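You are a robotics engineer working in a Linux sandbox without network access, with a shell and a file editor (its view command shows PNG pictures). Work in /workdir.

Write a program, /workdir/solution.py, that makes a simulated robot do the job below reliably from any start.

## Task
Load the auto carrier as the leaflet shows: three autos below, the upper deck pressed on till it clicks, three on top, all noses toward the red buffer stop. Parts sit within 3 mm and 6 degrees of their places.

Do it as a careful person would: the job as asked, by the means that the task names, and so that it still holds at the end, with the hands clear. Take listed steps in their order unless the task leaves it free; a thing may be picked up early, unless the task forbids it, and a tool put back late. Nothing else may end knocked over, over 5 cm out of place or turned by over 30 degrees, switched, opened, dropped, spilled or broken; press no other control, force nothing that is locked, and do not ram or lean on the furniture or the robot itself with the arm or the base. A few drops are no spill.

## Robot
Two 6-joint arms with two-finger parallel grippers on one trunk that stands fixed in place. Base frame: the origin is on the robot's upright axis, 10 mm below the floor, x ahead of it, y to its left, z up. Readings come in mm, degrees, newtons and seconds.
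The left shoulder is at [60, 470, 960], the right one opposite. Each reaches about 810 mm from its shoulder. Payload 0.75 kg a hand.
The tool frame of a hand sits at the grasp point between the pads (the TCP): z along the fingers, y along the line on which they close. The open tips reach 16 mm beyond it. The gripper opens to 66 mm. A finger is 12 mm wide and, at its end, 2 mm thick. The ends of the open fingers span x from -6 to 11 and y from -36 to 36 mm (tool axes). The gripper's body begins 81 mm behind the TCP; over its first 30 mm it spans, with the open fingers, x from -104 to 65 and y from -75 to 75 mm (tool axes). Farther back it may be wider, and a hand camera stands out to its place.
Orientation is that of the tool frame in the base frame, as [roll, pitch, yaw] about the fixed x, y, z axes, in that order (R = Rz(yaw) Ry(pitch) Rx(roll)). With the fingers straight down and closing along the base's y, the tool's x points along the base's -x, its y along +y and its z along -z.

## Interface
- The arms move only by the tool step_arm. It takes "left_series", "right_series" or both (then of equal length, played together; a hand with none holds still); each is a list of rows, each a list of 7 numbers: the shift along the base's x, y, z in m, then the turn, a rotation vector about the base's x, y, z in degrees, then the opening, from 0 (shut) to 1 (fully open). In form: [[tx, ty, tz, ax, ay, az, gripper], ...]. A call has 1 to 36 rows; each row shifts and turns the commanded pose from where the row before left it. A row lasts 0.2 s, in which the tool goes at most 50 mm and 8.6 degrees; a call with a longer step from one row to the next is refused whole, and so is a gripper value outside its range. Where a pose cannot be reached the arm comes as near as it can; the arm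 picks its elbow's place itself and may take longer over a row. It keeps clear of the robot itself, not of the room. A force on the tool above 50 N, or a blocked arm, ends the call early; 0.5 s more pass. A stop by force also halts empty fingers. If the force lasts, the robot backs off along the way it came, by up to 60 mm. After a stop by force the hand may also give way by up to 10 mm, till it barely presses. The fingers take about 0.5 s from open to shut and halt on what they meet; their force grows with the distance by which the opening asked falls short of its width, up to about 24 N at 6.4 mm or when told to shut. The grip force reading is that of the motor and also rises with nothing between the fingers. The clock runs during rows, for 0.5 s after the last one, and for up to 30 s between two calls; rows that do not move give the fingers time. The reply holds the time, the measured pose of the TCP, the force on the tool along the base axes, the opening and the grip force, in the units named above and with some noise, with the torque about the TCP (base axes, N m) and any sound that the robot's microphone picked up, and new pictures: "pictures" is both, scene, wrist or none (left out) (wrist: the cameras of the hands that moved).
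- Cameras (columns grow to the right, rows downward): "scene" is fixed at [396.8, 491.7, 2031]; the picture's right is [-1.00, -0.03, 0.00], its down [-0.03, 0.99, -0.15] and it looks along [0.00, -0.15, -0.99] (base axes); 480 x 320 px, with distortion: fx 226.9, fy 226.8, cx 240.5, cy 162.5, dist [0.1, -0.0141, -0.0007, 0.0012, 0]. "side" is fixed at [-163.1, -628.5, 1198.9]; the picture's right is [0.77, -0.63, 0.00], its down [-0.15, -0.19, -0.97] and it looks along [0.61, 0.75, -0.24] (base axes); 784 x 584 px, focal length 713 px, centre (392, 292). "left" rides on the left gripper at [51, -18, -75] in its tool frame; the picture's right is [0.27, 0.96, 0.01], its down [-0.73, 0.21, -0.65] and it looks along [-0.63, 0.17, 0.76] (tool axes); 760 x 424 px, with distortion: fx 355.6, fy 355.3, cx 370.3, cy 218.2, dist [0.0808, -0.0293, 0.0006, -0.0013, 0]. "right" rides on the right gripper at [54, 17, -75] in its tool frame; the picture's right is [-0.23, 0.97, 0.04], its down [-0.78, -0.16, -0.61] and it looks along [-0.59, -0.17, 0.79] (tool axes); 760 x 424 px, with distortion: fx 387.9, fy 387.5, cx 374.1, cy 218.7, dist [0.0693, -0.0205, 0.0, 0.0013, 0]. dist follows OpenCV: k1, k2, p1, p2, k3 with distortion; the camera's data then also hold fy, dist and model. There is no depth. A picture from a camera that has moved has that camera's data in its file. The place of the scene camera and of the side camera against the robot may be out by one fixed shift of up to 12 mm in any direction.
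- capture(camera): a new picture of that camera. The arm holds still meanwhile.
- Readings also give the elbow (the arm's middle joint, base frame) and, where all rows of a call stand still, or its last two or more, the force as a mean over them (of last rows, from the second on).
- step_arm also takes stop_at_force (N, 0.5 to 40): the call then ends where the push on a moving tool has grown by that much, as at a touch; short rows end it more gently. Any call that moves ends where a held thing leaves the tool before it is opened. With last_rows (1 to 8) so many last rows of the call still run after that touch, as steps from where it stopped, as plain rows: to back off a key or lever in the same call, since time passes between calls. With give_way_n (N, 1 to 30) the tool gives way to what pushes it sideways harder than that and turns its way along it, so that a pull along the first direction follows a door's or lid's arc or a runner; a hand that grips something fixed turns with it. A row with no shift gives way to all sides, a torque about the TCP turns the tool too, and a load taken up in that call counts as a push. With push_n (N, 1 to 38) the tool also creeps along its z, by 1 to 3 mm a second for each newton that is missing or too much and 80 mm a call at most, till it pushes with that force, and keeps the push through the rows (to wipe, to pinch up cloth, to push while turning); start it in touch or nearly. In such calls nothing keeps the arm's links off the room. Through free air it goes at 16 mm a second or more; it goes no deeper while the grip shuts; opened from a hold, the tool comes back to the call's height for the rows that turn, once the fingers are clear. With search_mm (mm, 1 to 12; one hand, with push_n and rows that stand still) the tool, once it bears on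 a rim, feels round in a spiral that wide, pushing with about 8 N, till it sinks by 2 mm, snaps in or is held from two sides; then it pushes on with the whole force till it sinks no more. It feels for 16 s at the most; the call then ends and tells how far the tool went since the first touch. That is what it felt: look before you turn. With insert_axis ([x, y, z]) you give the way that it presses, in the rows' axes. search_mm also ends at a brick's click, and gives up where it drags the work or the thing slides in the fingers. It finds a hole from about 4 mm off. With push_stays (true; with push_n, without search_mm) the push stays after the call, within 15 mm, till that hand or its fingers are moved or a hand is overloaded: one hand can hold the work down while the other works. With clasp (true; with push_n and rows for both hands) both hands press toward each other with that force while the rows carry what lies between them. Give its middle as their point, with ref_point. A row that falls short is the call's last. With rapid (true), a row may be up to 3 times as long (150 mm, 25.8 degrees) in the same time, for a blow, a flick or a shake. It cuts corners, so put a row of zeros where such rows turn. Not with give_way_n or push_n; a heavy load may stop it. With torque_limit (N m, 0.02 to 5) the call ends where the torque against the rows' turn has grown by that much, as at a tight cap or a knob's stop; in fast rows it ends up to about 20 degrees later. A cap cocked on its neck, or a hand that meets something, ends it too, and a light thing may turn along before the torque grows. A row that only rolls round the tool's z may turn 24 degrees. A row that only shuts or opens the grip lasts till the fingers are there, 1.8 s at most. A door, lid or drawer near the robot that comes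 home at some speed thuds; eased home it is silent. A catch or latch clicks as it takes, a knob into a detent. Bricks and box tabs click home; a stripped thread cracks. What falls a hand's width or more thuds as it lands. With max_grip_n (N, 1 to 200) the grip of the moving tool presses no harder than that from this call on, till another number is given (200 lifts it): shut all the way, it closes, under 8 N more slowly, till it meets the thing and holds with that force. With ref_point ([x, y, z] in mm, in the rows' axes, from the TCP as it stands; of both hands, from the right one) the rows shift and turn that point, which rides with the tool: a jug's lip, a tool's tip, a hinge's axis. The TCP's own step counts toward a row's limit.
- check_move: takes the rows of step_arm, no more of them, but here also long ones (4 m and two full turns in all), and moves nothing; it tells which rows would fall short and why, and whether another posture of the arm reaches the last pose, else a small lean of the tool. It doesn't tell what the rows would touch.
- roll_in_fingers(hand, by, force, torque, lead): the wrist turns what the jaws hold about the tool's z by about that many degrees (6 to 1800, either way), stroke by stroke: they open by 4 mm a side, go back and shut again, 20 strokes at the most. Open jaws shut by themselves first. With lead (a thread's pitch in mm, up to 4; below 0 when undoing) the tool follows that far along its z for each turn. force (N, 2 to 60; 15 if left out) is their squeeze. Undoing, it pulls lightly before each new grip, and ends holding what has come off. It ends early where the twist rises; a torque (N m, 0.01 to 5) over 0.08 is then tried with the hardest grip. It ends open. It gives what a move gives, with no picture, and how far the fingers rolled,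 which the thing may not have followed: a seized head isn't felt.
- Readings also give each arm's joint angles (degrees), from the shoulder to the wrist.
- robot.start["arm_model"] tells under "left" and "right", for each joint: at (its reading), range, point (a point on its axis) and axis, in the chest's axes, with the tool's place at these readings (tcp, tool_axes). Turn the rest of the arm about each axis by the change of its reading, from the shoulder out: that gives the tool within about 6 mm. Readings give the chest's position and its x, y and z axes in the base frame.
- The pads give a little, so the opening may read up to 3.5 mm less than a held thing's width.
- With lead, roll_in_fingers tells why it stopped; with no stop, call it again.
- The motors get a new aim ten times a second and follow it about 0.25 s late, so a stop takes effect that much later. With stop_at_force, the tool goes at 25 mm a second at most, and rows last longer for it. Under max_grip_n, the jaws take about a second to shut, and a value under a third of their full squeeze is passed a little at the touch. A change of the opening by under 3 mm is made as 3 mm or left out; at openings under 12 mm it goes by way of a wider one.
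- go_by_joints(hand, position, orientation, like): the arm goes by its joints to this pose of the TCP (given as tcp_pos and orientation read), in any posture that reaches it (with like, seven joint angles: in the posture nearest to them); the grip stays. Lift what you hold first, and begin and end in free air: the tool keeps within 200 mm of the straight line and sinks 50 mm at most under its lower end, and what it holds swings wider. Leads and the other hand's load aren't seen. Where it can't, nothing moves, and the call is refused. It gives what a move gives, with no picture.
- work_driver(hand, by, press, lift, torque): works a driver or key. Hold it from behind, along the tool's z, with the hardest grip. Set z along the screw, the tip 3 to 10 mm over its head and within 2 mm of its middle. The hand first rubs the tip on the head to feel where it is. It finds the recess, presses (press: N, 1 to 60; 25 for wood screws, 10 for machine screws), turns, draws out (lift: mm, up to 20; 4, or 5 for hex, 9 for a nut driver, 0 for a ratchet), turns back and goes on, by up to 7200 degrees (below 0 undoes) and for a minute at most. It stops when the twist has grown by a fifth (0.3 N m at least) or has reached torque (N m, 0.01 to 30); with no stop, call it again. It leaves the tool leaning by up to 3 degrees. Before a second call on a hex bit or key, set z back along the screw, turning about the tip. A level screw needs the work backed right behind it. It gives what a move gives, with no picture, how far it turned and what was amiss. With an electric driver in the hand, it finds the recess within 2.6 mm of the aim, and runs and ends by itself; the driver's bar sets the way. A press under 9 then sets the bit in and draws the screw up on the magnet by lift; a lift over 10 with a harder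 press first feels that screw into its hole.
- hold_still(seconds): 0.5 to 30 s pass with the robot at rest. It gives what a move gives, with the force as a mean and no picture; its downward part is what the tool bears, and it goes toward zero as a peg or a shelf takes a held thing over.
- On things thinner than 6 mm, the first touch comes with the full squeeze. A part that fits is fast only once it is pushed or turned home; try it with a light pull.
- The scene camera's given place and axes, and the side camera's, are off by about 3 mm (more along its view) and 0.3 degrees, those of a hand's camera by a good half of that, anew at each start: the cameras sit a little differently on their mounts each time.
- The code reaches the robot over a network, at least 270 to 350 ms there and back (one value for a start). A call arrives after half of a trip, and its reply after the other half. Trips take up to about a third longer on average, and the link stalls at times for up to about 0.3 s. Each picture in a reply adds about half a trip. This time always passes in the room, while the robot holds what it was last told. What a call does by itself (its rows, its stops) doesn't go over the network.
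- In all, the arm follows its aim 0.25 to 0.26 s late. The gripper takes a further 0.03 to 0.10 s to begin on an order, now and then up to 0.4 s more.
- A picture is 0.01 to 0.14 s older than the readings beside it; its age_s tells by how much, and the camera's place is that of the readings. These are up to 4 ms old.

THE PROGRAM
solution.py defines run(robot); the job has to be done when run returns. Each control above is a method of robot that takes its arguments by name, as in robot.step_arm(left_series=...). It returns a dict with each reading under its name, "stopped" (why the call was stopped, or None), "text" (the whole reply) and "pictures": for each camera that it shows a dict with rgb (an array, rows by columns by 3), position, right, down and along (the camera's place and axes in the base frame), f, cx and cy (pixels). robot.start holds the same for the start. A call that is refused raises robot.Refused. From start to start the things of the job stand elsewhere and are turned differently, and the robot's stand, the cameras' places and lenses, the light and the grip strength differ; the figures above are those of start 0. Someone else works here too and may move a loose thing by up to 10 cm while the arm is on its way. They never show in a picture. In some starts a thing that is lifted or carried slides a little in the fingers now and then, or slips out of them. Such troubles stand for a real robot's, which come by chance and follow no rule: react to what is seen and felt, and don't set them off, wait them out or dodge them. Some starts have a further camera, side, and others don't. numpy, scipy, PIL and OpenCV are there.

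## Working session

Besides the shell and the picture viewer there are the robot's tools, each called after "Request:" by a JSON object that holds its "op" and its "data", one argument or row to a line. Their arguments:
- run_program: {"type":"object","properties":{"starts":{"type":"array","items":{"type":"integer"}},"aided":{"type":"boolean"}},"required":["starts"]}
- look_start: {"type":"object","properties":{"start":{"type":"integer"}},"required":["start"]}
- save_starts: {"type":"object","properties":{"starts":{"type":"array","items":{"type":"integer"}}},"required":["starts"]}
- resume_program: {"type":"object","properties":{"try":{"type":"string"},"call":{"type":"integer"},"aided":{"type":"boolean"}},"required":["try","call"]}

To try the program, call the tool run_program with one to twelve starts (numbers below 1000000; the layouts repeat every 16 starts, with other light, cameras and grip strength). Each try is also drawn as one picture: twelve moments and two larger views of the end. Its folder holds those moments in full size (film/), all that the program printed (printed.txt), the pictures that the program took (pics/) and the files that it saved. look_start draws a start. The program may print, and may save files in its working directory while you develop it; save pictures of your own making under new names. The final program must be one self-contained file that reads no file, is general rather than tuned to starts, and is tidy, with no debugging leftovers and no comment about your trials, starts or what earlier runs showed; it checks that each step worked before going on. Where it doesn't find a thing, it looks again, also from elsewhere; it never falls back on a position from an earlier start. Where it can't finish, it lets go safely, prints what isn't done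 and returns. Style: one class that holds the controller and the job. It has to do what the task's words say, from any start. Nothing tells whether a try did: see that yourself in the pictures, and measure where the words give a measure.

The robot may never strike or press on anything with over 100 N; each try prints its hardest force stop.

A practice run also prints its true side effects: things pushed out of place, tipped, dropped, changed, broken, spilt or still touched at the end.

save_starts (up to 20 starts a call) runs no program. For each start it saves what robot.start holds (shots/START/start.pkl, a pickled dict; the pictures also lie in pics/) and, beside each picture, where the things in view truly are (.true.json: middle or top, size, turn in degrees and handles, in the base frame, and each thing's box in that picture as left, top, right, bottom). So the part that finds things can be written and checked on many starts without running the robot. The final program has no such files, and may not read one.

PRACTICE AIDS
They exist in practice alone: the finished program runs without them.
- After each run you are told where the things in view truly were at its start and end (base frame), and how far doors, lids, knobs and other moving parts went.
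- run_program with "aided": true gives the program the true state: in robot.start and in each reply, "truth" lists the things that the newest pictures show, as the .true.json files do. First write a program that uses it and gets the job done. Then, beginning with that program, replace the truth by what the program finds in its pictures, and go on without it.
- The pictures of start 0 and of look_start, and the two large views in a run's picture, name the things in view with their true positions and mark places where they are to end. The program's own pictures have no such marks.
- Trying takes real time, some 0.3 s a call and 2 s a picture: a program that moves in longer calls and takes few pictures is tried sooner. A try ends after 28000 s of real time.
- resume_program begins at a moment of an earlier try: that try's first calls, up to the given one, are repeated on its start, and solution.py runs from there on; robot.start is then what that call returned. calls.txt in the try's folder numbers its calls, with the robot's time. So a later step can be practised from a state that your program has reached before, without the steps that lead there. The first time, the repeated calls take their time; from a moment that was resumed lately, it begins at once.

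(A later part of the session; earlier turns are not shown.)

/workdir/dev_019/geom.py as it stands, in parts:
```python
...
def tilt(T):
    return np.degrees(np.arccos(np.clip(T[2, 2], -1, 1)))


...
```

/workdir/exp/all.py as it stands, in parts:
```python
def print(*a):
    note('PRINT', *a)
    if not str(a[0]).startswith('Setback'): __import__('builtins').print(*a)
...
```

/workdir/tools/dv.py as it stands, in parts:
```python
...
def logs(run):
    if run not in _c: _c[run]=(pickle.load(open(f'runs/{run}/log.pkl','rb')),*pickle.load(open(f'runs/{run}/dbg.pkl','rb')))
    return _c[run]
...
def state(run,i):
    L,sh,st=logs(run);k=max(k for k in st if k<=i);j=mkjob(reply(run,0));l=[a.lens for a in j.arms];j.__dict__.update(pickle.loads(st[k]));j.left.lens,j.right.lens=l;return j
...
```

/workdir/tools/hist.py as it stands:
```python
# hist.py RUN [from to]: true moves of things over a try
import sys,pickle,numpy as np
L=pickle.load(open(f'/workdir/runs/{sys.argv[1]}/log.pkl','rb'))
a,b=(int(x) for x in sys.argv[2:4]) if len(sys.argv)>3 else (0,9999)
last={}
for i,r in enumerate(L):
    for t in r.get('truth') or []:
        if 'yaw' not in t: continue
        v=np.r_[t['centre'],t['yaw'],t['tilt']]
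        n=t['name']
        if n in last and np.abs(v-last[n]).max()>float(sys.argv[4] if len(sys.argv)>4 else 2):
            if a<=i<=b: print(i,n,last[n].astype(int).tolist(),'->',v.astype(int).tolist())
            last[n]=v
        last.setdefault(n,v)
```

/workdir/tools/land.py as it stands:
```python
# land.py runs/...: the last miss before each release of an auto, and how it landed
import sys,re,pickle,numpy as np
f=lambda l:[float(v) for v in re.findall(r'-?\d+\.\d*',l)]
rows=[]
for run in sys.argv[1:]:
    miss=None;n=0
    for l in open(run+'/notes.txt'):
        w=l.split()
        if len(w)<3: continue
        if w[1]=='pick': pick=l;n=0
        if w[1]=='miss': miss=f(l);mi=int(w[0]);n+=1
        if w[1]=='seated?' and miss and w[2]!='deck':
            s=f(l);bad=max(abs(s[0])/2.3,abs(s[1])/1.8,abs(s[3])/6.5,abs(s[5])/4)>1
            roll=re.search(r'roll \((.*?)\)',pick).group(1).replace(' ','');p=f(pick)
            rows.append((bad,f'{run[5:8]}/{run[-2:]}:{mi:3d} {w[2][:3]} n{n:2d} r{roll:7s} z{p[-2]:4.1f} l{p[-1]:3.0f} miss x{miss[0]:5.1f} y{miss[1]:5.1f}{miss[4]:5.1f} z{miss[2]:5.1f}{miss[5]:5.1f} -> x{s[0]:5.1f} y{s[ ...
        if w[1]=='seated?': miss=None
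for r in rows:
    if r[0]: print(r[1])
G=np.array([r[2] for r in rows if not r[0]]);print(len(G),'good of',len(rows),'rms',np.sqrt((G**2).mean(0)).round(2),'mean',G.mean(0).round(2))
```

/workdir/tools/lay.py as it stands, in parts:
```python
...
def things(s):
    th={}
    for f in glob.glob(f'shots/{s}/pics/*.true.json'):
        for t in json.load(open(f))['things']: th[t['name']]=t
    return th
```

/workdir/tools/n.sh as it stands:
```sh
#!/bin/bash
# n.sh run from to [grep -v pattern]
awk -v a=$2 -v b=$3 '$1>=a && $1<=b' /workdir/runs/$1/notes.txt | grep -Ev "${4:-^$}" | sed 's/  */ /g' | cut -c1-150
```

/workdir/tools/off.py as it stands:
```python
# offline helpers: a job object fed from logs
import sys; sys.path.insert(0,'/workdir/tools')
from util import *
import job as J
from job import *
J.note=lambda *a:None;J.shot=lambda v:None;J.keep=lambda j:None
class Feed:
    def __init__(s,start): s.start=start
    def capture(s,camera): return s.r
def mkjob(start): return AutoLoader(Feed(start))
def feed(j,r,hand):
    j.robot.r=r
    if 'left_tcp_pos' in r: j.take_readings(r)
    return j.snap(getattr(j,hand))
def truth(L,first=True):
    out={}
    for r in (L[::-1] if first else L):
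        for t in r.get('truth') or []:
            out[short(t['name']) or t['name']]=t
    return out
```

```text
truly, at the start (base frame, mm): auto carrier middle [417.0, 370.0, 819.0], turned -152.0 degrees; red model coupe middle [495.0, -68.0, 813.0], turned 77.0 degrees; teal model wagon middle [415.0, -118.0, 811.0], turned -14.0 degrees; yellow model pickup middle [498.0, -133.0, 813.0], turned -163.0 degrees; blue model van middle [448.0, 44.0, 813.0], turned -150.0 degrees; white model coupe middle [512.0, 41.0, 813.0], turned 72.0 degrees; orange model wagon middle [437.0, -56.0, 813.0], turned -177.0 degrees; upper deck middle [567.0, -37.0, 817.0], turned 93.0 degrees; sliding door of the long model boxcar middle [591.0, 372.0, 832.0], slid to 0.0 (shut 0.0, open 25.0); long model boxcar middle [606.0, 375.0, 829.0], turned -77.0 degrees; plain end truck of the long model boxcar middle [621.0, 311.0, 809.0], turned to 0.0 degrees (shut -15.0, open 15.0); roofwalk model boxcar middle [646.0, 369.0, 828.0], turned -78.0 degrees; brake end truck of the long model boxcar middle [592.0, 439.0, 809.0], turned to 0.0 degrees (shut -15.0, open 15.0); board of autos middle [504.0, -60.0, 802.0], turned -93.0 degrees; heavily chipped model boxcar middle [682.0, 377.0, 826.0], turned -78.0 degrees; green craft mat middle [693.0, 385.0, 801.0], turned -78.0 degrees
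truly, at the end (base frame, mm): auto carrier middle [417.0, 370.0, 819.0], turned -152.0 degrees; red model coupe middle [476.0, 402.0, 842.0], turned -152.0 degrees; teal model wagon middle [417.0, 369.0, 842.0], turned -151.0 degrees; yellow model pickup middle [356.0, 338.0, 841.0], turned -151.0 degrees; blue model van middle [476.0, 402.0, 864.0], turned -152.0 degrees; white model coupe middle [416.0, 370.0, 863.0], turned -152.0 degrees; orange model wagon middle [356.0, 337.0, 862.0], turned -152.0 degrees; upper deck middle [416.0, 370.0, 846.0], turned 28.0 degrees; board of autos middle [505.0, -61.0, 802.0], turned -93.0 degrees; sliding door of the long model boxcar middle [591.0, 372.0, 832.0], slid to 0.0 (shut 0.0, open 25.0); long model boxcar middle [606.0, 375.0, 829.0], turned -77.0 degrees
truly, parts that move: sliding door of the long model boxcar slides from 0 (shut) to 25 (open) mm: 0 at the start, 0 to 0 on the way, 0 at the end; plain end truck of the long model boxcar turns from -15 (shut) to 15 (open) degrees: 0 at the start, 0 to 0 on the way, 0 at the end; brake end truck of the long model boxcar turns from -15 (shut) to 15 (open) degrees: 0 at the start, 0 to 0 on the way, 0 at the end; tweezer leg turns from 0 (shut) to 3 (open) degrees: -0 at the start, -0 to -0 on the way, -0 at the end; inner brake end wheelset of the long model boxcar turns from 0 (shut) to 360 (open) degrees: 0 at the start, 0 to 0 on the way, 0 at the end; outer brake end wheelset of the long model boxcar turns from 0 (shut) to 360 (open) degrees: 0 at the start, 0 to 0 on the way, 0 at the end; inner plain end wheelset of the long model boxcar turns from 0 (shut) to 360 (open) degrees: 0 at the start, 0 to 0 on the way, 0 at the end
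The carrier is loaded.
calls 238 pics 67 real 689 cpu 65

start 56: the program ran to its end; ended at 830 s after 344 calls; force stops 0; side effects: none; picture: runs/019_start56/film.png
truly, at the start (base frame, mm): auto carrier middle [393.0, 156.0, 827.0], turned 97.0 degrees; red model coupe middle [424.0, -280.0, 820.0], turned 97.0 degrees; orange model wagon middle [447.0, -172.0, 820.0], turned 125.0 degrees; yellow model pickup middle [468.0, -263.0, 820.0], turned 99.0 degrees; blue model van middle [356.0, -119.0, 820.0], turned 114.0 degrees; white model coupe middle [358.0, -202.0, 820.0], turned 121.0 degrees; teal model wagon middle [482.0, -77.0, 820.0], turned 161.0 degrees; upper deck middle [517.0, -227.0, 826.0], turned -81.0 degrees; board of autos middle [440.0, -189.0, 809.0], turned -76.0 degrees; model auto transporter middle [641.0, -309.0, 902.0], turned -90.0 degrees; sliding door of the long model boxcar middle [577.0, 170.0, 839.0], slid to -0.0 (shut 0.0, open 25.0); long model boxcar middle [593.0, 172.0, 835.0], turned -85.0 degrees; painting stand middle [641.0, -309.0, 864.0], turned -90.0 degrees; plain end truck of the long model boxcar middle [599.0, 106.0, 815.0], turned to 0.0 degrees (shut -15.0, open 15.0); brake end truck of the long model boxcar middle [587.0, 237.0, 815.0], turned to -0.0 degrees (shut -15.0, open 15.0); tweezer leg middle [645.0, -114.0, 811.0], turned to -0.0 degrees (shut 0.0, open 3.0)
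truly, at the end (base frame, mm): auto carrier middle [393.0, 156.0, 827.0], turned 97.0 degrees; red model coupe middle [402.0, 79.0, 852.0], turned 97.0 degrees; orange model wagon middle [393.0, 156.0, 852.0], turned 97.0 degrees; yellow model pickup middle [385.0, 233.0, 852.0], turned 97.0 degrees; blue model van middle [402.0, 79.0, 877.0], turned 98.0 degrees; white model coupe middle [394.0, 156.0, 877.0], turned 97.0 degrees; teal model wagon middle [384.0, 233.0, 877.0], turned 97.0 degrees; upper deck middle [393.0, 156.0, 858.0], turned -83.0 degrees; board of autos middle [440.0, -189.0, 809.0], turned -76.0 degrees; model auto transporter middle [641.0, -309.0, 902.0], turned -90.0 degrees; auto carrier leaflet middle [353.0, 607.0, 936.0], turned -83.0 degrees; painting stand middle [641.0, -309.0, 864.0], turned -90.0 degrees; sliding door of the long model boxcar middle [577.0, 170.0, 839.0], slid to -0.0 (shut 0.0, open 25.0); brake end truck of the long model boxcar middle [587.0, 237.0, 815.0], turned to -0.0 degrees (shut -15.0, open 15.0); long model boxcar middle [593.0, 172.0, 835.0], turned -85.0 degrees; inner brake end wheelset of the long model boxcar middle [588.0, 228.0, 814.0], turned to 0.0 degrees (shut 0.0, open 360.0)
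truly, parts that move: sliding door of the long model boxcar slides from 0 (shut) to 25 (open) mm: -0 at the start, -0 to -0 on the way, -0 at the end; plain end truck of the long model boxcar turns from -15 (shut) to 15 (open) degrees: 0 at the start, 0 to 0 on the way, 0 at the end; brake end truck of the long model boxcar turns from -15 (shut) to 15 (open) degrees: -0 at the start, -0 to -0 on the way, -0 at the end; tweezer leg turns from 0 (shut) to 3 (open) degrees: -0 at the start, -0 to -0 on the way, -0 at the end; outer plain end wheelset of the long model boxcar turns from 0 (shut) to 360 (open) degrees: 0 at the start, 0 to 0 on the way, 0 at the end; inner brake end wheelset of the long model boxcar turns from 0 (shut) to 360 (open) degrees: 0 at the start, 0 to 0 on the way, 0 at the end; outer brake end wheelset of the long model boxcar turns from 0 (shut) to 360 (open) degrees: 0 at the start, 0 to 0 on the way, 0 at the end; inner plain end wheelset of the long model boxcar turns from 0 (shut) to 360 (open) degrees: 0 at the start, 0 to 0 on the way, 0 at the end
The carrier is loaded.
calls 344 pics 94 real 981 cpu 130
```

```bash
cd /workdir; export OMP_NUM_THREADS=1 OPENBLAS_NUM_THREADS=1; cat > tools/ov.sh <<'E'
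#!/bin/bash
for r in "$@"; do echo ${r#runs/} $(tail -1 $r/notes.txt | cut -d' ' -f1) $(grep -E " pick |SETBACK" $r/notes.txt | awk '{print $2=="pick" ? substr($3,1,1) ":" substr($4,1,3) : "!" $1}' | uniq -c | awk '{printf "%s%s ", $2, ($1>1?"x"$1:"")}'); done
E
chmod +x tools/ov.sh; tools/ov.sh runs/019_*; python3 tools/hist.py 019_start53 120 400 8 | grep -E "carrier|deck|yellow" | cut -c1-110 | head -30; grep SETBACK runs/019_start53/notes.txt | cut -c1-100
```

```text
019_start44 304 l:red r:ora l:ora !82 l:ora l:yel r:dec l:dec r:blu l:blu r:whi l:whi l:tea
019_start45 372 l:red r:ora l:ora r:yel l:yel r:dec !137 l:dec l:blu r:whi l:whi r:tea l:tea !265 l:tea r:tea l:teax2
019_start46 269 l:red r:ora l:ora r:yel l:yel !116 l:yel r:dec l:dec r:blu l:blu l:whi l:tea
019_start47 290 r:red l:red l:tea r:yel l:yel r:dec l:dec r:blu l:blu r:whi l:whi r:ora l:ora
019_start48 256 l:red r:tea l:tea !68 l:tea r:yel l:yel r:dec l:dec r:blu l:blu l:whi l:ora
019_start49 221 l:red l:ora l:yel l:dec l:blu r:whi l:whi r:tea l:tea
019_start50 344 r:red l:red r:ora l:ora r:yel l:yel r:dec l:dec r:blu l:blu r:whi !253 r:whi l:whi !281 l:whi r:tea l:tea
019_start51 326 l:red !34 l:red r:tea l:tea r:yel l:yel r:dec !153 r:dec l:dec r:blu l:blu r:whi l:whi r:ora l:ora
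019_start52 196 r:red l:red l:ora l:yel l:dec l:blu l:whi l:tea
019_start53 304 r:red l:red l:tea l:yel r:dec l:decx3 !183 !196 !209 !222 !235 !248 !261 !274 !287 !300 !303
019_start54 238 r:red l:red l:tea r:yel l:yel r:dec l:dec l:blu l:whi l:ora
019_start56 344 r:red l:red r:ora l:ora r:yel !109 r:yel !115 r:yel !125 r:yel !139 r:yel l:yel r:dec l:dec r:blu l:blu r:whi l:whi r:tea l:tea
127 upper deck [400, 1, 861, 91, 0] -> [503, 308, 916, 145, 7]
129 auto carrier [474, 223, 825, 145, 0] -> [527, 292, 824, 107, 0]
129 yellow model pickup [415, 261, 855, 145, 2] -> [501, 378, 849, 111, 14]
129 upper deck [503, 308, 916, 145, 7] -> [480, 255, 891, -121, 31]
130 upper deck [480, 255, 891, -121, 31] -> [475, 220, 871, 144, 24]
133 upper deck [475, 220, 871, 144, 24] -> [474, 220, 862, 147, 7]
150 upper deck [474, 220, 862, 147, 7] -> [473, 222, 828, 145, 7]
165 upper deck [473, 222, 828, 145, 7] -> [422, 147, 891, 145, 1]
167 upper deck [422, 147, 891, 145, 1] -> [473, 222, 867, 145, 1]
170 upper deck [473, 222, 867, 145, 1] -> [473, 222, 856, 145, 1]
171 upper deck [473, 222, 856, 145, 1] -> [482, 227, 830, 136, 17]
182 upper deck [482, 227, 830, 136, 17] -> [421, 149, 889, -34, 4]
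184 upper deck [421, 149, 889, -34, 4] -> [310, 243, 918, -107, 10]
186 upper deck [310, 243, 918, -107, 10] -> [561, 235, 946, 60, 15]
190 upper deck [561, 235, 946, 60, 15] -> [419, -48, 926, -127, 19]
191 upper deck [419, -48, 926, -127, 19] -> [377, -91, 907, -176, 18]
193 upper deck [377, -91, 907, -176, 18] -> [281, 20, 916, -107, 14]
195 upper deck [281, 20, 916, -107, 14] -> [416, 116, 944, -30, 14]
197 upper deck [416, 116, 944, -30, 14] -> [313, 241, 911, -104, 15]
199 upper deck [313, 241, 911, -104, 15] -> [558, 231, 938, 60, 21]
203 upper deck [558, 231, 938, 60, 21] -> [419, -50, 916, -124, 19]
204 upper deck [419, -50, 916, -124, 19] -> [379, -93, 895, -174, 26]
206 upper deck [379, -93, 895, -174, 26] -> [281, 23, 905, -104, 16]
208 upper deck [281, 23, 905, -104, 16] -> [412, 119, 935, -30, 25]
210 upper deck [412, 119, 935, -30, 25] -> [312, 241, 907, -103, 16]
212 upper deck [312, 241, 907, -103, 16] -> [556, 231, 936, 60, 25]
216 upper deck [556, 231, 936, 60, 25] -> [419, -50, 912, -122, 20]
217 upper deck [419, -50, 912, -122, 20] -> [380, -94, 893, -172, 32]
219 upper deck [380, -94, 893, -172, 32] -> [281, 21, 904, -103, 17]
221 upper deck [281, 21, 904, -103, 17] -> [411, 118, 937, -30, 28]
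183 SETBACK the carrier is not where it was
196 SETBACK the carrier is not to be seen
209 SETBACK the carrier is not to be seen
222 SETBACK the carrier is not to be seen
235 SETBACK the carrier is not to be seen
248 SETBACK the carrier is not to be seen
261 SETBACK the carrier is not to be seen
274 SETBACK the carrier is not to be seen
287 SETBACK the carrier is not to be seen
300 SETBACK the carrier is not to be seen
303 SETBACK the deck has slipped out of the fingers
```

```bash
cd /workdir; export OMP_NUM_THREADS=1 OPENBLAS_NUM_THREADS=1; tools/n.sh 019_start53 116 134; python3 tools/dv.py 019_start53:128,185,189,196; python3 - <<'E'
import cv2
a=cv2.imread('/workdir/view/a.png');cv2.imwrite('/workdir/view/a.png',cv2.resize(a,None,fx=.85,fy=.85,interpolation=cv2.INTER_AREA))
E
```

```text
116 drive left 24 [399.79 11.04 921.48] err [ 0.95 0.13 -1.6 0.2 0.32 -0.01]
117 see deck 3 0.77 0.66 413 [-0.64 0.2 0.88 0.45 0.89 0.46] 
118 drive left 2 [399.5 11.03 899.45] err [ 0.86 -0.41 -0.93 0.05 0.03 0.07]
119 see deck 3 0.74 0.62 319 [-0.23 0.01 -0.42 -0.47 1. 0.06] 
120 drive left 2 [399.62 11.18 883.15] err [ 0.45 0.49 1.27 -0.17 0.01 -0.08]
121 drive left 1 [399.62 11.18 877.15] err [ 0.23 0.51 -0.01 0.13 0.19 -0.08]
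122 gripped 33.20 33.88 [-0.53 0.49 14.83]
125 drive right 4 [392.93 -72.03 912.88] err [-0.59 -0.03 -0.68 0.12 0.05 0.14]
126 drive right 12 [ 292.82 -318.97 1056.1 ] err [ 0.52 2.25 -0.36 0.26 -0.22 0.23]
127 drive left 12 [491.03 315.37 928.85] err [ 0.33 -2.19 -1.26 0.02 -0.01 -0.28]
128 hold 1 0.67 0.58 179 [ 0.85 0.33 1.68 1.24 -0.86 0.38]
128 see carrier 1 0.56 0.68 141 [ 0.81 0.42 0.41 -0.07 0.2 -0.11] 
130 drive left 51 [461.19 226.69 878.81] err [-0.31 1.14 -0.25 0.12 0.03 0.18]
131 drive left 1 [461.19 226.69 872.81] err [-0.15 0.72 0.66 -0.01 0.01 0.33]
132 hold 19 0.64 0.60 237 [ 8.33 -0.94 4.81 -3. -24.04 0.06]
132 miss [ -1.03 2.08 52.45 17.42 -1.41 -34.43]
133 drive left 6 [462.54 225.2 874.28] err [ 0.23 -1.17 0.2 -0.75 -0.35 1.86]
134 drive left 1 [462.54 225.2 874.28] err [ 0.23 -1.07 -0.2 -0.63 -0.19 2.06]
```

View /workdir/view/a.png

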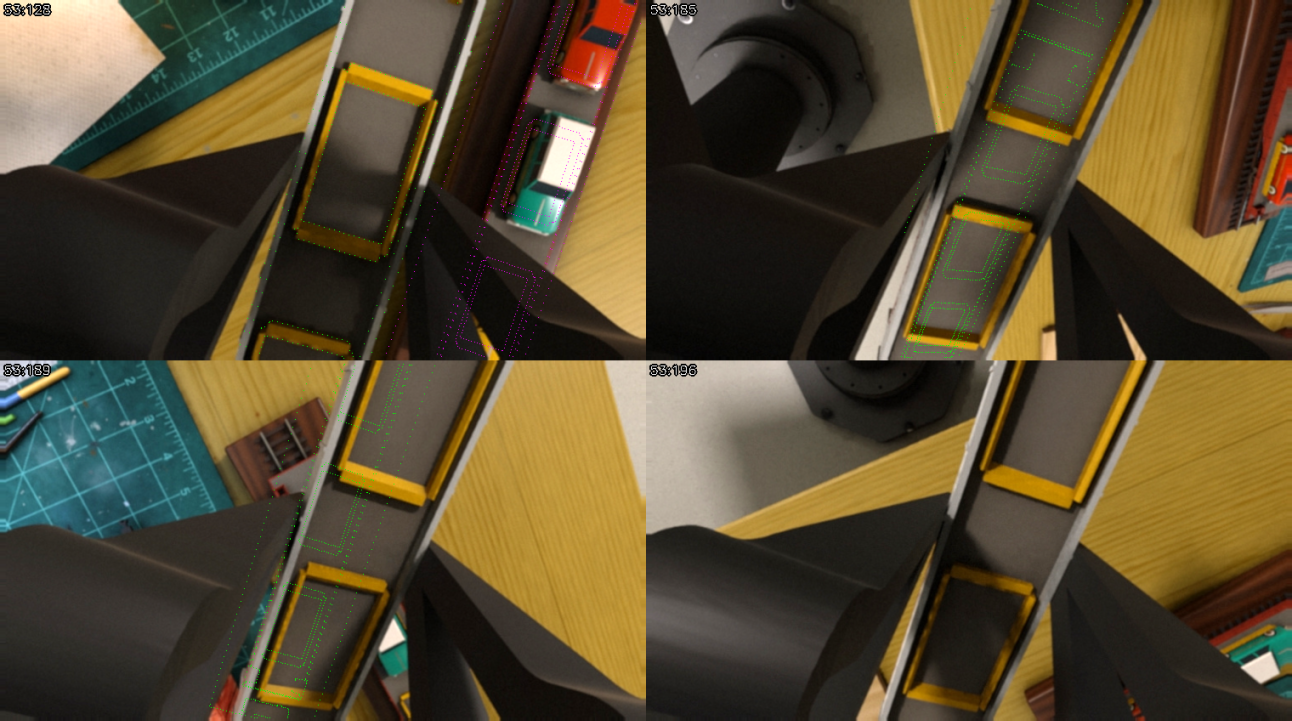

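```bash
cd /workdir; export OMP_NUM_THREADS=1 OPENBLAS_NUM_THREADS=1; python3 tools/hist.py 019_start53 105 128 1.5 | cut -c1-100; grep -E "^11[0-9] pick|^10[0-9] pick" runs/019_start53/notes.txt | sed 's/  */ /g'; cat > tools/q3.py <<'E'
import sys; sys.path.insert(0,'/workdir/tools')
from dv import *
np.set_printoptions(precision=1,suppress=True)
run='019_start53';j=state(run,127);L,sh,st=logs(run);print(tilt(j.things['carrier'].pose))
for i in (128,132,135,136,137,138):
    if i in sh: print(i,[(n,round(tilt(sh[i][0]@T),1)) for n,T in sh[i][1]],[t['tilt'] for t in L[i]['truth'] if 'deck' in t['name']])
for i in (126,127,130): print(L[i]['left_joint angles'])
E
python3 tools/q3.py; for r in 44 45 46 48 50 51 56; do grep SETBACK runs/019_start$r/notes.txt | sed "s/^/$r: /;s/SETBACK //" | cut -c1-80; done
```

```text
113 upper deck [587, -83, 824, 99, 0] -> [400, 1, 861, 91, 0]
115 upper deck [400, 1, 861, 91, 0] -> [402, 0, 864, 90, 1]
127 upper deck [402, 0, 864, 90, 1] -> [503, 308, 916, 145, 7]
104 pick right deck 6.39 side 0 roll (8, 0) [70. 0.97 14.91] lean -19.80 47
115 pick left deck 3.42 side 0 roll (4, 4) [ 0. 0.49 14.88] lean 29.92 47
0.9215247232000431
128 [('deck', np.float64(6.4)), ('carrier', np.float64(0.8))] [7]
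132 [('deck', np.float64(23.8))] [25]
[47.3, 34.0, 0.0, 80.9, 26.3, 43.6, 122.0]
[19.7, 7.3, 0.0, 112.6, 0.5, 29.0, 163.1]
[33.4, 14.7, 0.0, 112.6, -13.8, 24.3, -171.3]
44: 82 something holds the left hand back
45: 137 the deck has slipped out of the fingers
45: 265 the teal wagon has slipped out of the fingers
46: 116 the yellow pickup is not where it was
48: 68 the teal wagon has slipped out of the fingers
50: 253 the white coupe has slipped out of the fingers
50: 281 something holds the left hand back
51: 34 the red coupe has slipped out of the fingers
51: 153 the deck has slipped out of the fingers
56: 109 the yellow pickup has slipped out of the fingers
56: 115 the yellow pickup is not where it was
56: 125 the yellow pickup has slipped out of the fingers
56: 139 the yellow pickup has slipped out of the fingers
```

```bash
cd /workdir; export OMP_NUM_THREADS=1 OPENBLAS_NUM_THREADS=1; tools/n.sh 019_start53 150 183 "drive|miss|hold" | cut -c1-100; echo; tools/n.sh 019_start44 72 82 PRINT | cut -c1-90; echo; tools/n.sh 019_start56 100 152 "drive|PRINT|relay|see (red|ora|blu|whi|tea)"| cut -c1-90;  python3 tools/hist.py 019_start56 100 160 3 | grep yel | cut -c1-100 | sed 's/yellow model pickup.*->//' | tr '\n' ' '
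```

```text
153 see deck 30 0.81 0.79 561 [ -0.51 -0.45 -30.2 -5.08 -2.62 0.05] 
153 seated? deck [ -4.59 5.67 -24.76 1.23 -4.9 0.16]
155 see deck 3 0.84 0.76 261 [ 0.88 -0.31 -0.09 0.65 -0.48 0.09] 
155 seated? deck [ 4.56 1.68 -24.72 1.55 -4.96 0.19]
157 see deck 18 0.80 0.83 445 [ 0.75 0.94 0.56 1.35 -1.3 0.22] 
157 seated? deck [ -1.8 -4.82 -24.52 2.03 -5.09 0.24]
157 pick left deck 0.36 side 0 roll (0, 0) [ 0. 0. 14.87] lean 5.00 47
159 see deck 17 0.63 0.79 192 [-0.23 1.51 2.09 2.38 -0.98 0.5 ] 
159 misfit deck 15.43
161 see deck 16 0.66 0.77 150 [ 0.27 0.63 0.36 0.88 -0.52 0.29] 
164 gripped 33.20 33.89 [-0.35 -0. 15.55]
166 see carrier 1 0.02 0.27 3 [ 1.1 -1.16 0.35 -0.35 -0.5 0.29] 
174 see deck 30 0.85 0.84 537 [ 8.64 5.27 -26. 1.04 -6.15 -8.79] 
174 seated? deck [ 0.45 3.22 -22.85 4.67 -4.62 -8.74]
174 pick left deck 5.09 side 0 roll (-4, 0) [36. -0.49 14.87] lean 14.96 47
176 see deck 3 0.57 0.73 163 [-0.26 -0.16 -1.27 1.79 -0.44 0.36] 
178 see deck 9 0.62 0.66 133 [-1.57 1.14 -2.35 0.64 0.56 -0.14] 
181 gripped 33.80 33.87 [35.55 -0.49 14.88]
183 see carrier 1 0.02 0.24 3 [-0.01 -0.08 -0.05 -0.02 0.02 -0.14] 
183 SETBACK the carrier is not where it was
183 PRINT Setback: the carrier is not where it was.

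72 drive left 20 [366.61 0.56 865.12] err [-0.52 1.56 3.69 -0.06 -0.28 -0.15]
73 see orange 2 0.70 0.70 356 [ 1.96 3.94 -3.73 -5.65 -3.08 -1.52] 
73 misfit orange 14.58
74 drive left 3 [367.63 6.72 835.92] err [-0.68 -0.87 1.43 0.05 0.09 -0.01]
75 see orange 9 0.70 0.52 298 [ 0.51 -1.51 1.11 -3.08 -2.03 0.3 ] 
76 drive left 2 [367.6 6.27 820.88] err [-0.23 -0.29 2.14 0.1 -0.03 0.02]
77 drive left 1 [367.6 6.27 814.88] err [-0.56 0.02 2.91 0.01 -0. -0.22]
78 drive left 1 [367.6 6.27 814.88] err [-0.46 0.12 2.82 -0.01 0.17 0.31]
79 drive left 1 [367.6 6.27 814.88] err [-0.46 0.02 2.82 -0. 0.09 0.05]
80 drive left 1 [367.6 6.27 814.88] err [-0.36 -0.09 2.82 0. -0. -0.12]
81 drive left 1 [367.6 6.27 814.88] err [-0.28 -0.19 2.81 -0.1 0. -0.12]
82 SETBACK something holds the left hand back
82 pick left orange 0.75 side 0 roll (0, 0) [0. 0. 3.2] lean 10.00 34

100 pick right yellow 0.42 side 0 roll (0, 0) [0. 0. 2.69] lean -0.00 36
102 see yellow 2 0.66 0.75 236 [ 0.71 -0.75 -1.95 -0.14 -0.92 0.06] 
104 see yellow 4 0.59 0.69 213 [ 0.09 -0.34 -0.64 -0.05 0.75 -0.14] 
108 gripped 22.40 23.41 [-0.21 0. 3.07]
109 stopped stopped in row 11 (right hand): the held thing left the tool; the commanded po
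109 SETBACK the yellow pickup has slipped out of the fingers
111 see yellow 16 0.72 0.67 154 [ 446. -234. 811.] 
113 pick right yellow 0.30 side 0 roll (0, 0) [0. 0. 3.23] lean 10.00 36
115 see yellow 10 0.66 0.70 273 [-25.2 63.75 -2.25 -0.47 4.75 18.98] 
115 SETBACK the yellow pickup is not where it was
117 pick right yellow 0.30 side 0 roll (0, 0) [0. 0. 3.23] lean 10.00 36
119 see yellow 6 0.60 0.67 246 [ 0.05 0.45 0.65 3.52 -2.88 0.13] 
121 see yellow 2 0.68 0.63 275 [ 0.25 -0.05 -0.16 -0.38 -0.47 -0.05] 
124 gripped 22.60 23.42 [-0.58 0. 3.72]
125 stopped stopped in row 5 (right hand): the held thing left the tool; the commanded pos
125 SETBACK the yellow pickup has slipped out of the fingers
127 see yellow 25 0.39 0.55 96 [ 390. -142. 855.] 
129 see yellow 16 0.67 0.71 138 [ 415. -160. 813.] 
131 see yellow 7 0.60 0.65 118 [-1.45 0.49 -1.6 0.81 2.09 -0.55] 
131 pick right yellow 0.65 side 0 roll (0, 0) [0. 0. 2.8] lean 5.00 36
133 see yellow 2 0.66 0.77 235 [ 1.48 -0.6 -2.89 0.89 -0.89 -0.19] 
135 see yellow 2 0.66 0.72 235 [ 0.45 0.05 -0.46 -0.08 -0.03 -0.06] 
138 gripped 22.40 23.43 [0.13 0. 3.07]
139 stopped stopped in row 5 (right hand): the held thing left the tool; the commanded pos
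139 SETBACK the yellow pickup has slipped out of the fingers
141 see yellow 16 0.71 0.74 152 [ 417. -161. 808.] 
143 pick right yellow 0.36 side 0 roll (0, 0) [0. 0. 2.8] lean 5.00 36
145 see yellow 2 0.62 0.69 257 [-1.25 0.4 0.37 0.73 5.33 -0.4 ] 
147 see yellow 2 0.69 0.65 274 [-0.04 -0.04 -0.2 0.32 0.81 0.02] 
150 gripped 22.40 23.43 [-0.83 -0. 2.5 ]
110  [449, -229, 821, 127, 0] 116  [424, -167, 821, 147, 0] 125  [420, -157, 821, 145, 0] 151  [338, -23, 861, -77, 2] 152  [336, -15, 846, -90, 1] 154  [337, -15, 827, -90, 1] 155  [337, -15, 818, -90, 1] 
```

```bash
cd /workdir; for r in runs/019_*; do awk -v r=${r: -2} '$2=="pick"{p=$3" "$4} $2=="gripped"{g=$0} $2=="stopped"{s=$6} /SETBACK.*slipped/{print r,p,g,"| at",$1,"row",s;s=""}' $r/notes.txt | sed 's/  */ /g'; done; cat runs/01[789]_*/notes.txt | awk '$2=="see" && ($3=="carrier"||$3=="deck") && $4==1 {s=$5*$6*($7<50?$7/50:1); n++; if (s<0.18) printf "%s %s %s %s; ", substr($3,1,1),$5,$6,$7} END{print n}'; tools/n.sh 019_start50 272 281 "PRINT" | cut -c1-90 | head -6
```

```text
45 right deck 136 gripped 34.70 35.28 [-70. 0.01 14.34] | at 137 row 5
45 left teal 264 gripped 21.10 22.53 [ 0.35 -0. 4.27] | at 265 row 5
48 left teal 67 gripped 21.90 23.40 [-0.49 0.18 3.96] | at 68 row 9
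50 right white 252 gripped 20.70 22.36 [-0.53 -0.43 7.9 ] | at 253 row 12
51 left red 33 gripped 20.90 21.60 [-9.83 0.2 2.81] | at 34 row 5
51 right deck 152 gripped 34.00 34.06 [68.74 2.23 15.79] | at 153 row 7
53 left deck 181 gripped 33.80 33.87 [35.55 -0.49 14.88] | at 303 row 32
56 right yellow 108 gripped 22.40 23.41 [-0.21 0. 3.07] | at 109 row 11
56 right yellow 124 gripped 22.60 23.42 [-0.58 0. 3.72] | at 125 row 5
56 right yellow 138 gripped 22.40 23.43 [0.13 0. 3.07] | at 139 row 5
c 0.12 0.16 24; d 0.17 0.44 57; c 0.29 0.66 45; d 0.60 0.55 19; d 0.47 0.65 25; c 0.36 0.46 47; c 0.31 0.48 49; c 0.32 0.50 39; d 0.36 0.50 40; d 0.37 0.46 41; d 0.57 0.43 22; c 0.02 0.27 3; c 0.02 0.24 3; d 0.26 0.45 61; 838
273 drive right 4 [428.83 -47.7 854.55] err [ 1.61 -0.17 0.03 -0.12 -0.15 -0.51]
273 pick left white 1.79 side 0 roll (2, 0) [0. 0.14 5.1 ] lean 24.98 35
274 drive right 19 [ 292.82 -318.97 1056.1 ] err [ 1.55 2.59 0.28 0.46 -0.12 -0.46]
275 drive left 19 [428.14 -29.62 868.31] err [ 2.12 0.77 3.5 0.05 -0.38 -0.3 ]
276 see white 2 0.69 0.89 296 [ 0.27 0.44 -1.45 -8.26 -0.57 0.13] 
277 drive left 3 [428.21 -26.62 842.32] err [ 2.62 -1.57 -1.88 0.04 -0.17 -0.16]
```

```bash
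cd /workdir; export OMP_NUM_THREADS=1 OPENBLAS_NUM_THREADS=1; tools/n.sh 019_start45 262 372 "drive|PRINT|relay|see |hold|miss|text|stopped"| cut -c1-90;  python3 tools/hist.py 019_start45 262 372 3 | grep tea | sed 's/teal model wagon.*->//' | tr '\n' ' '; python3 tools/land.py runs/019_* | cut -c1-130
```

```text
264 gripped 21.10 22.53 [ 0.35 -0. 4.27]
265 SETBACK the teal wagon has slipped out of the fingers
271 pick left teal 0.00 side -180 roll (0, 0) [0. 0. 7.03] lean -10.00 36
278 gripped 21.10 22.54 [0.71 0.01 7.78]
291 pick right teal 0.03 side 90 roll (0, 0) [0. 0. 9.93] lean 0.00 26
298 gripped 13.30 13.44 [-0.59 0.48 9.93]
310 pick left teal 1.10 side 0 roll (0, 0) [0. 0. 2.79] lean 5.00 36
317 gripped 21.10 22.54 [-1.24 0. 3.22]
345 seated? teal [ 0.93 0.64 -0.53 8.93 -2.22 1.71]
347 seated? teal [ 1. 0.97 -0.92 8.88 -2.11 1.67]
349 seated? teal [ 1.06 1.18 -0.95 9.25 -2.21 1.75]
349 pick left teal 9.06 side 0 roll (-8, 0) [ 0. -0.56 9.67] lean 19.80 36
356 gripped 20.70 22.52 [-0.26 -0.62 9.28]
367 seated? teal [-0.12 0.64 -2.82 1.2 -1.17 0.14]
369 misfit blue 13.34
369 seated? blue [-0.22 -0.97 -0.21 0.19 0.11 0.2 ]
371 seated? white [-0.31 -0.47 -0.01 0.25 0.1 0.35]
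371 seated? teal [-0.21 0.33 -2.51 1.18 -1.17 0.06]
265  [336, 51, 811, 10, 180] 279  [412, 15, 847, -1, 126] 281  [411, 15, 826, 0, 126] 282  [410, 17, 816, 0, 127] 285  [412, 16, 814, -1, 119] 286  [411, 19, 813, 0, 109] 299  [342, 42, 851, 90, 38] 301  [342, 43, 831, 90, 38] 302  [341, 43, 821, 90, 38] 305  [338, 46, 815, 93, 30] 306  [333, 46, 811, 96, 0] 318  [543, 270, 904, -2, 1] 320  [543, 269, 887, -3, 2] 321  [543, 269, 881, -3, 2] 323  [541, 269, 875, -1, 2] 324  [542, 269, 879, -2, 2] 338  [542, 272, 883, -3, 2] 341  [542, 271, 876, -2, 2] 342  [542, 270, 875, -1, 8] 357  [543, 267, 903, -3, 4] 359  [541, 271, 888, -2, 3] 360  [542, 269, 881, -2, 3] 362  [541, 270, 876, -3, 2] 019/45:341 tea n10 r0,0     z 2.8 l  5 miss x -0.3 y  1.5  1.2 z -3.0 -2.8 -> x  0.9 y  0.6 r   9 w  2
69 good of 70 rms [0.61 0.48 1.59 0.61 0.47 1.59] mean [-0.13 -0.01 -1.36 -0.13 -0.01 -1.36]
```

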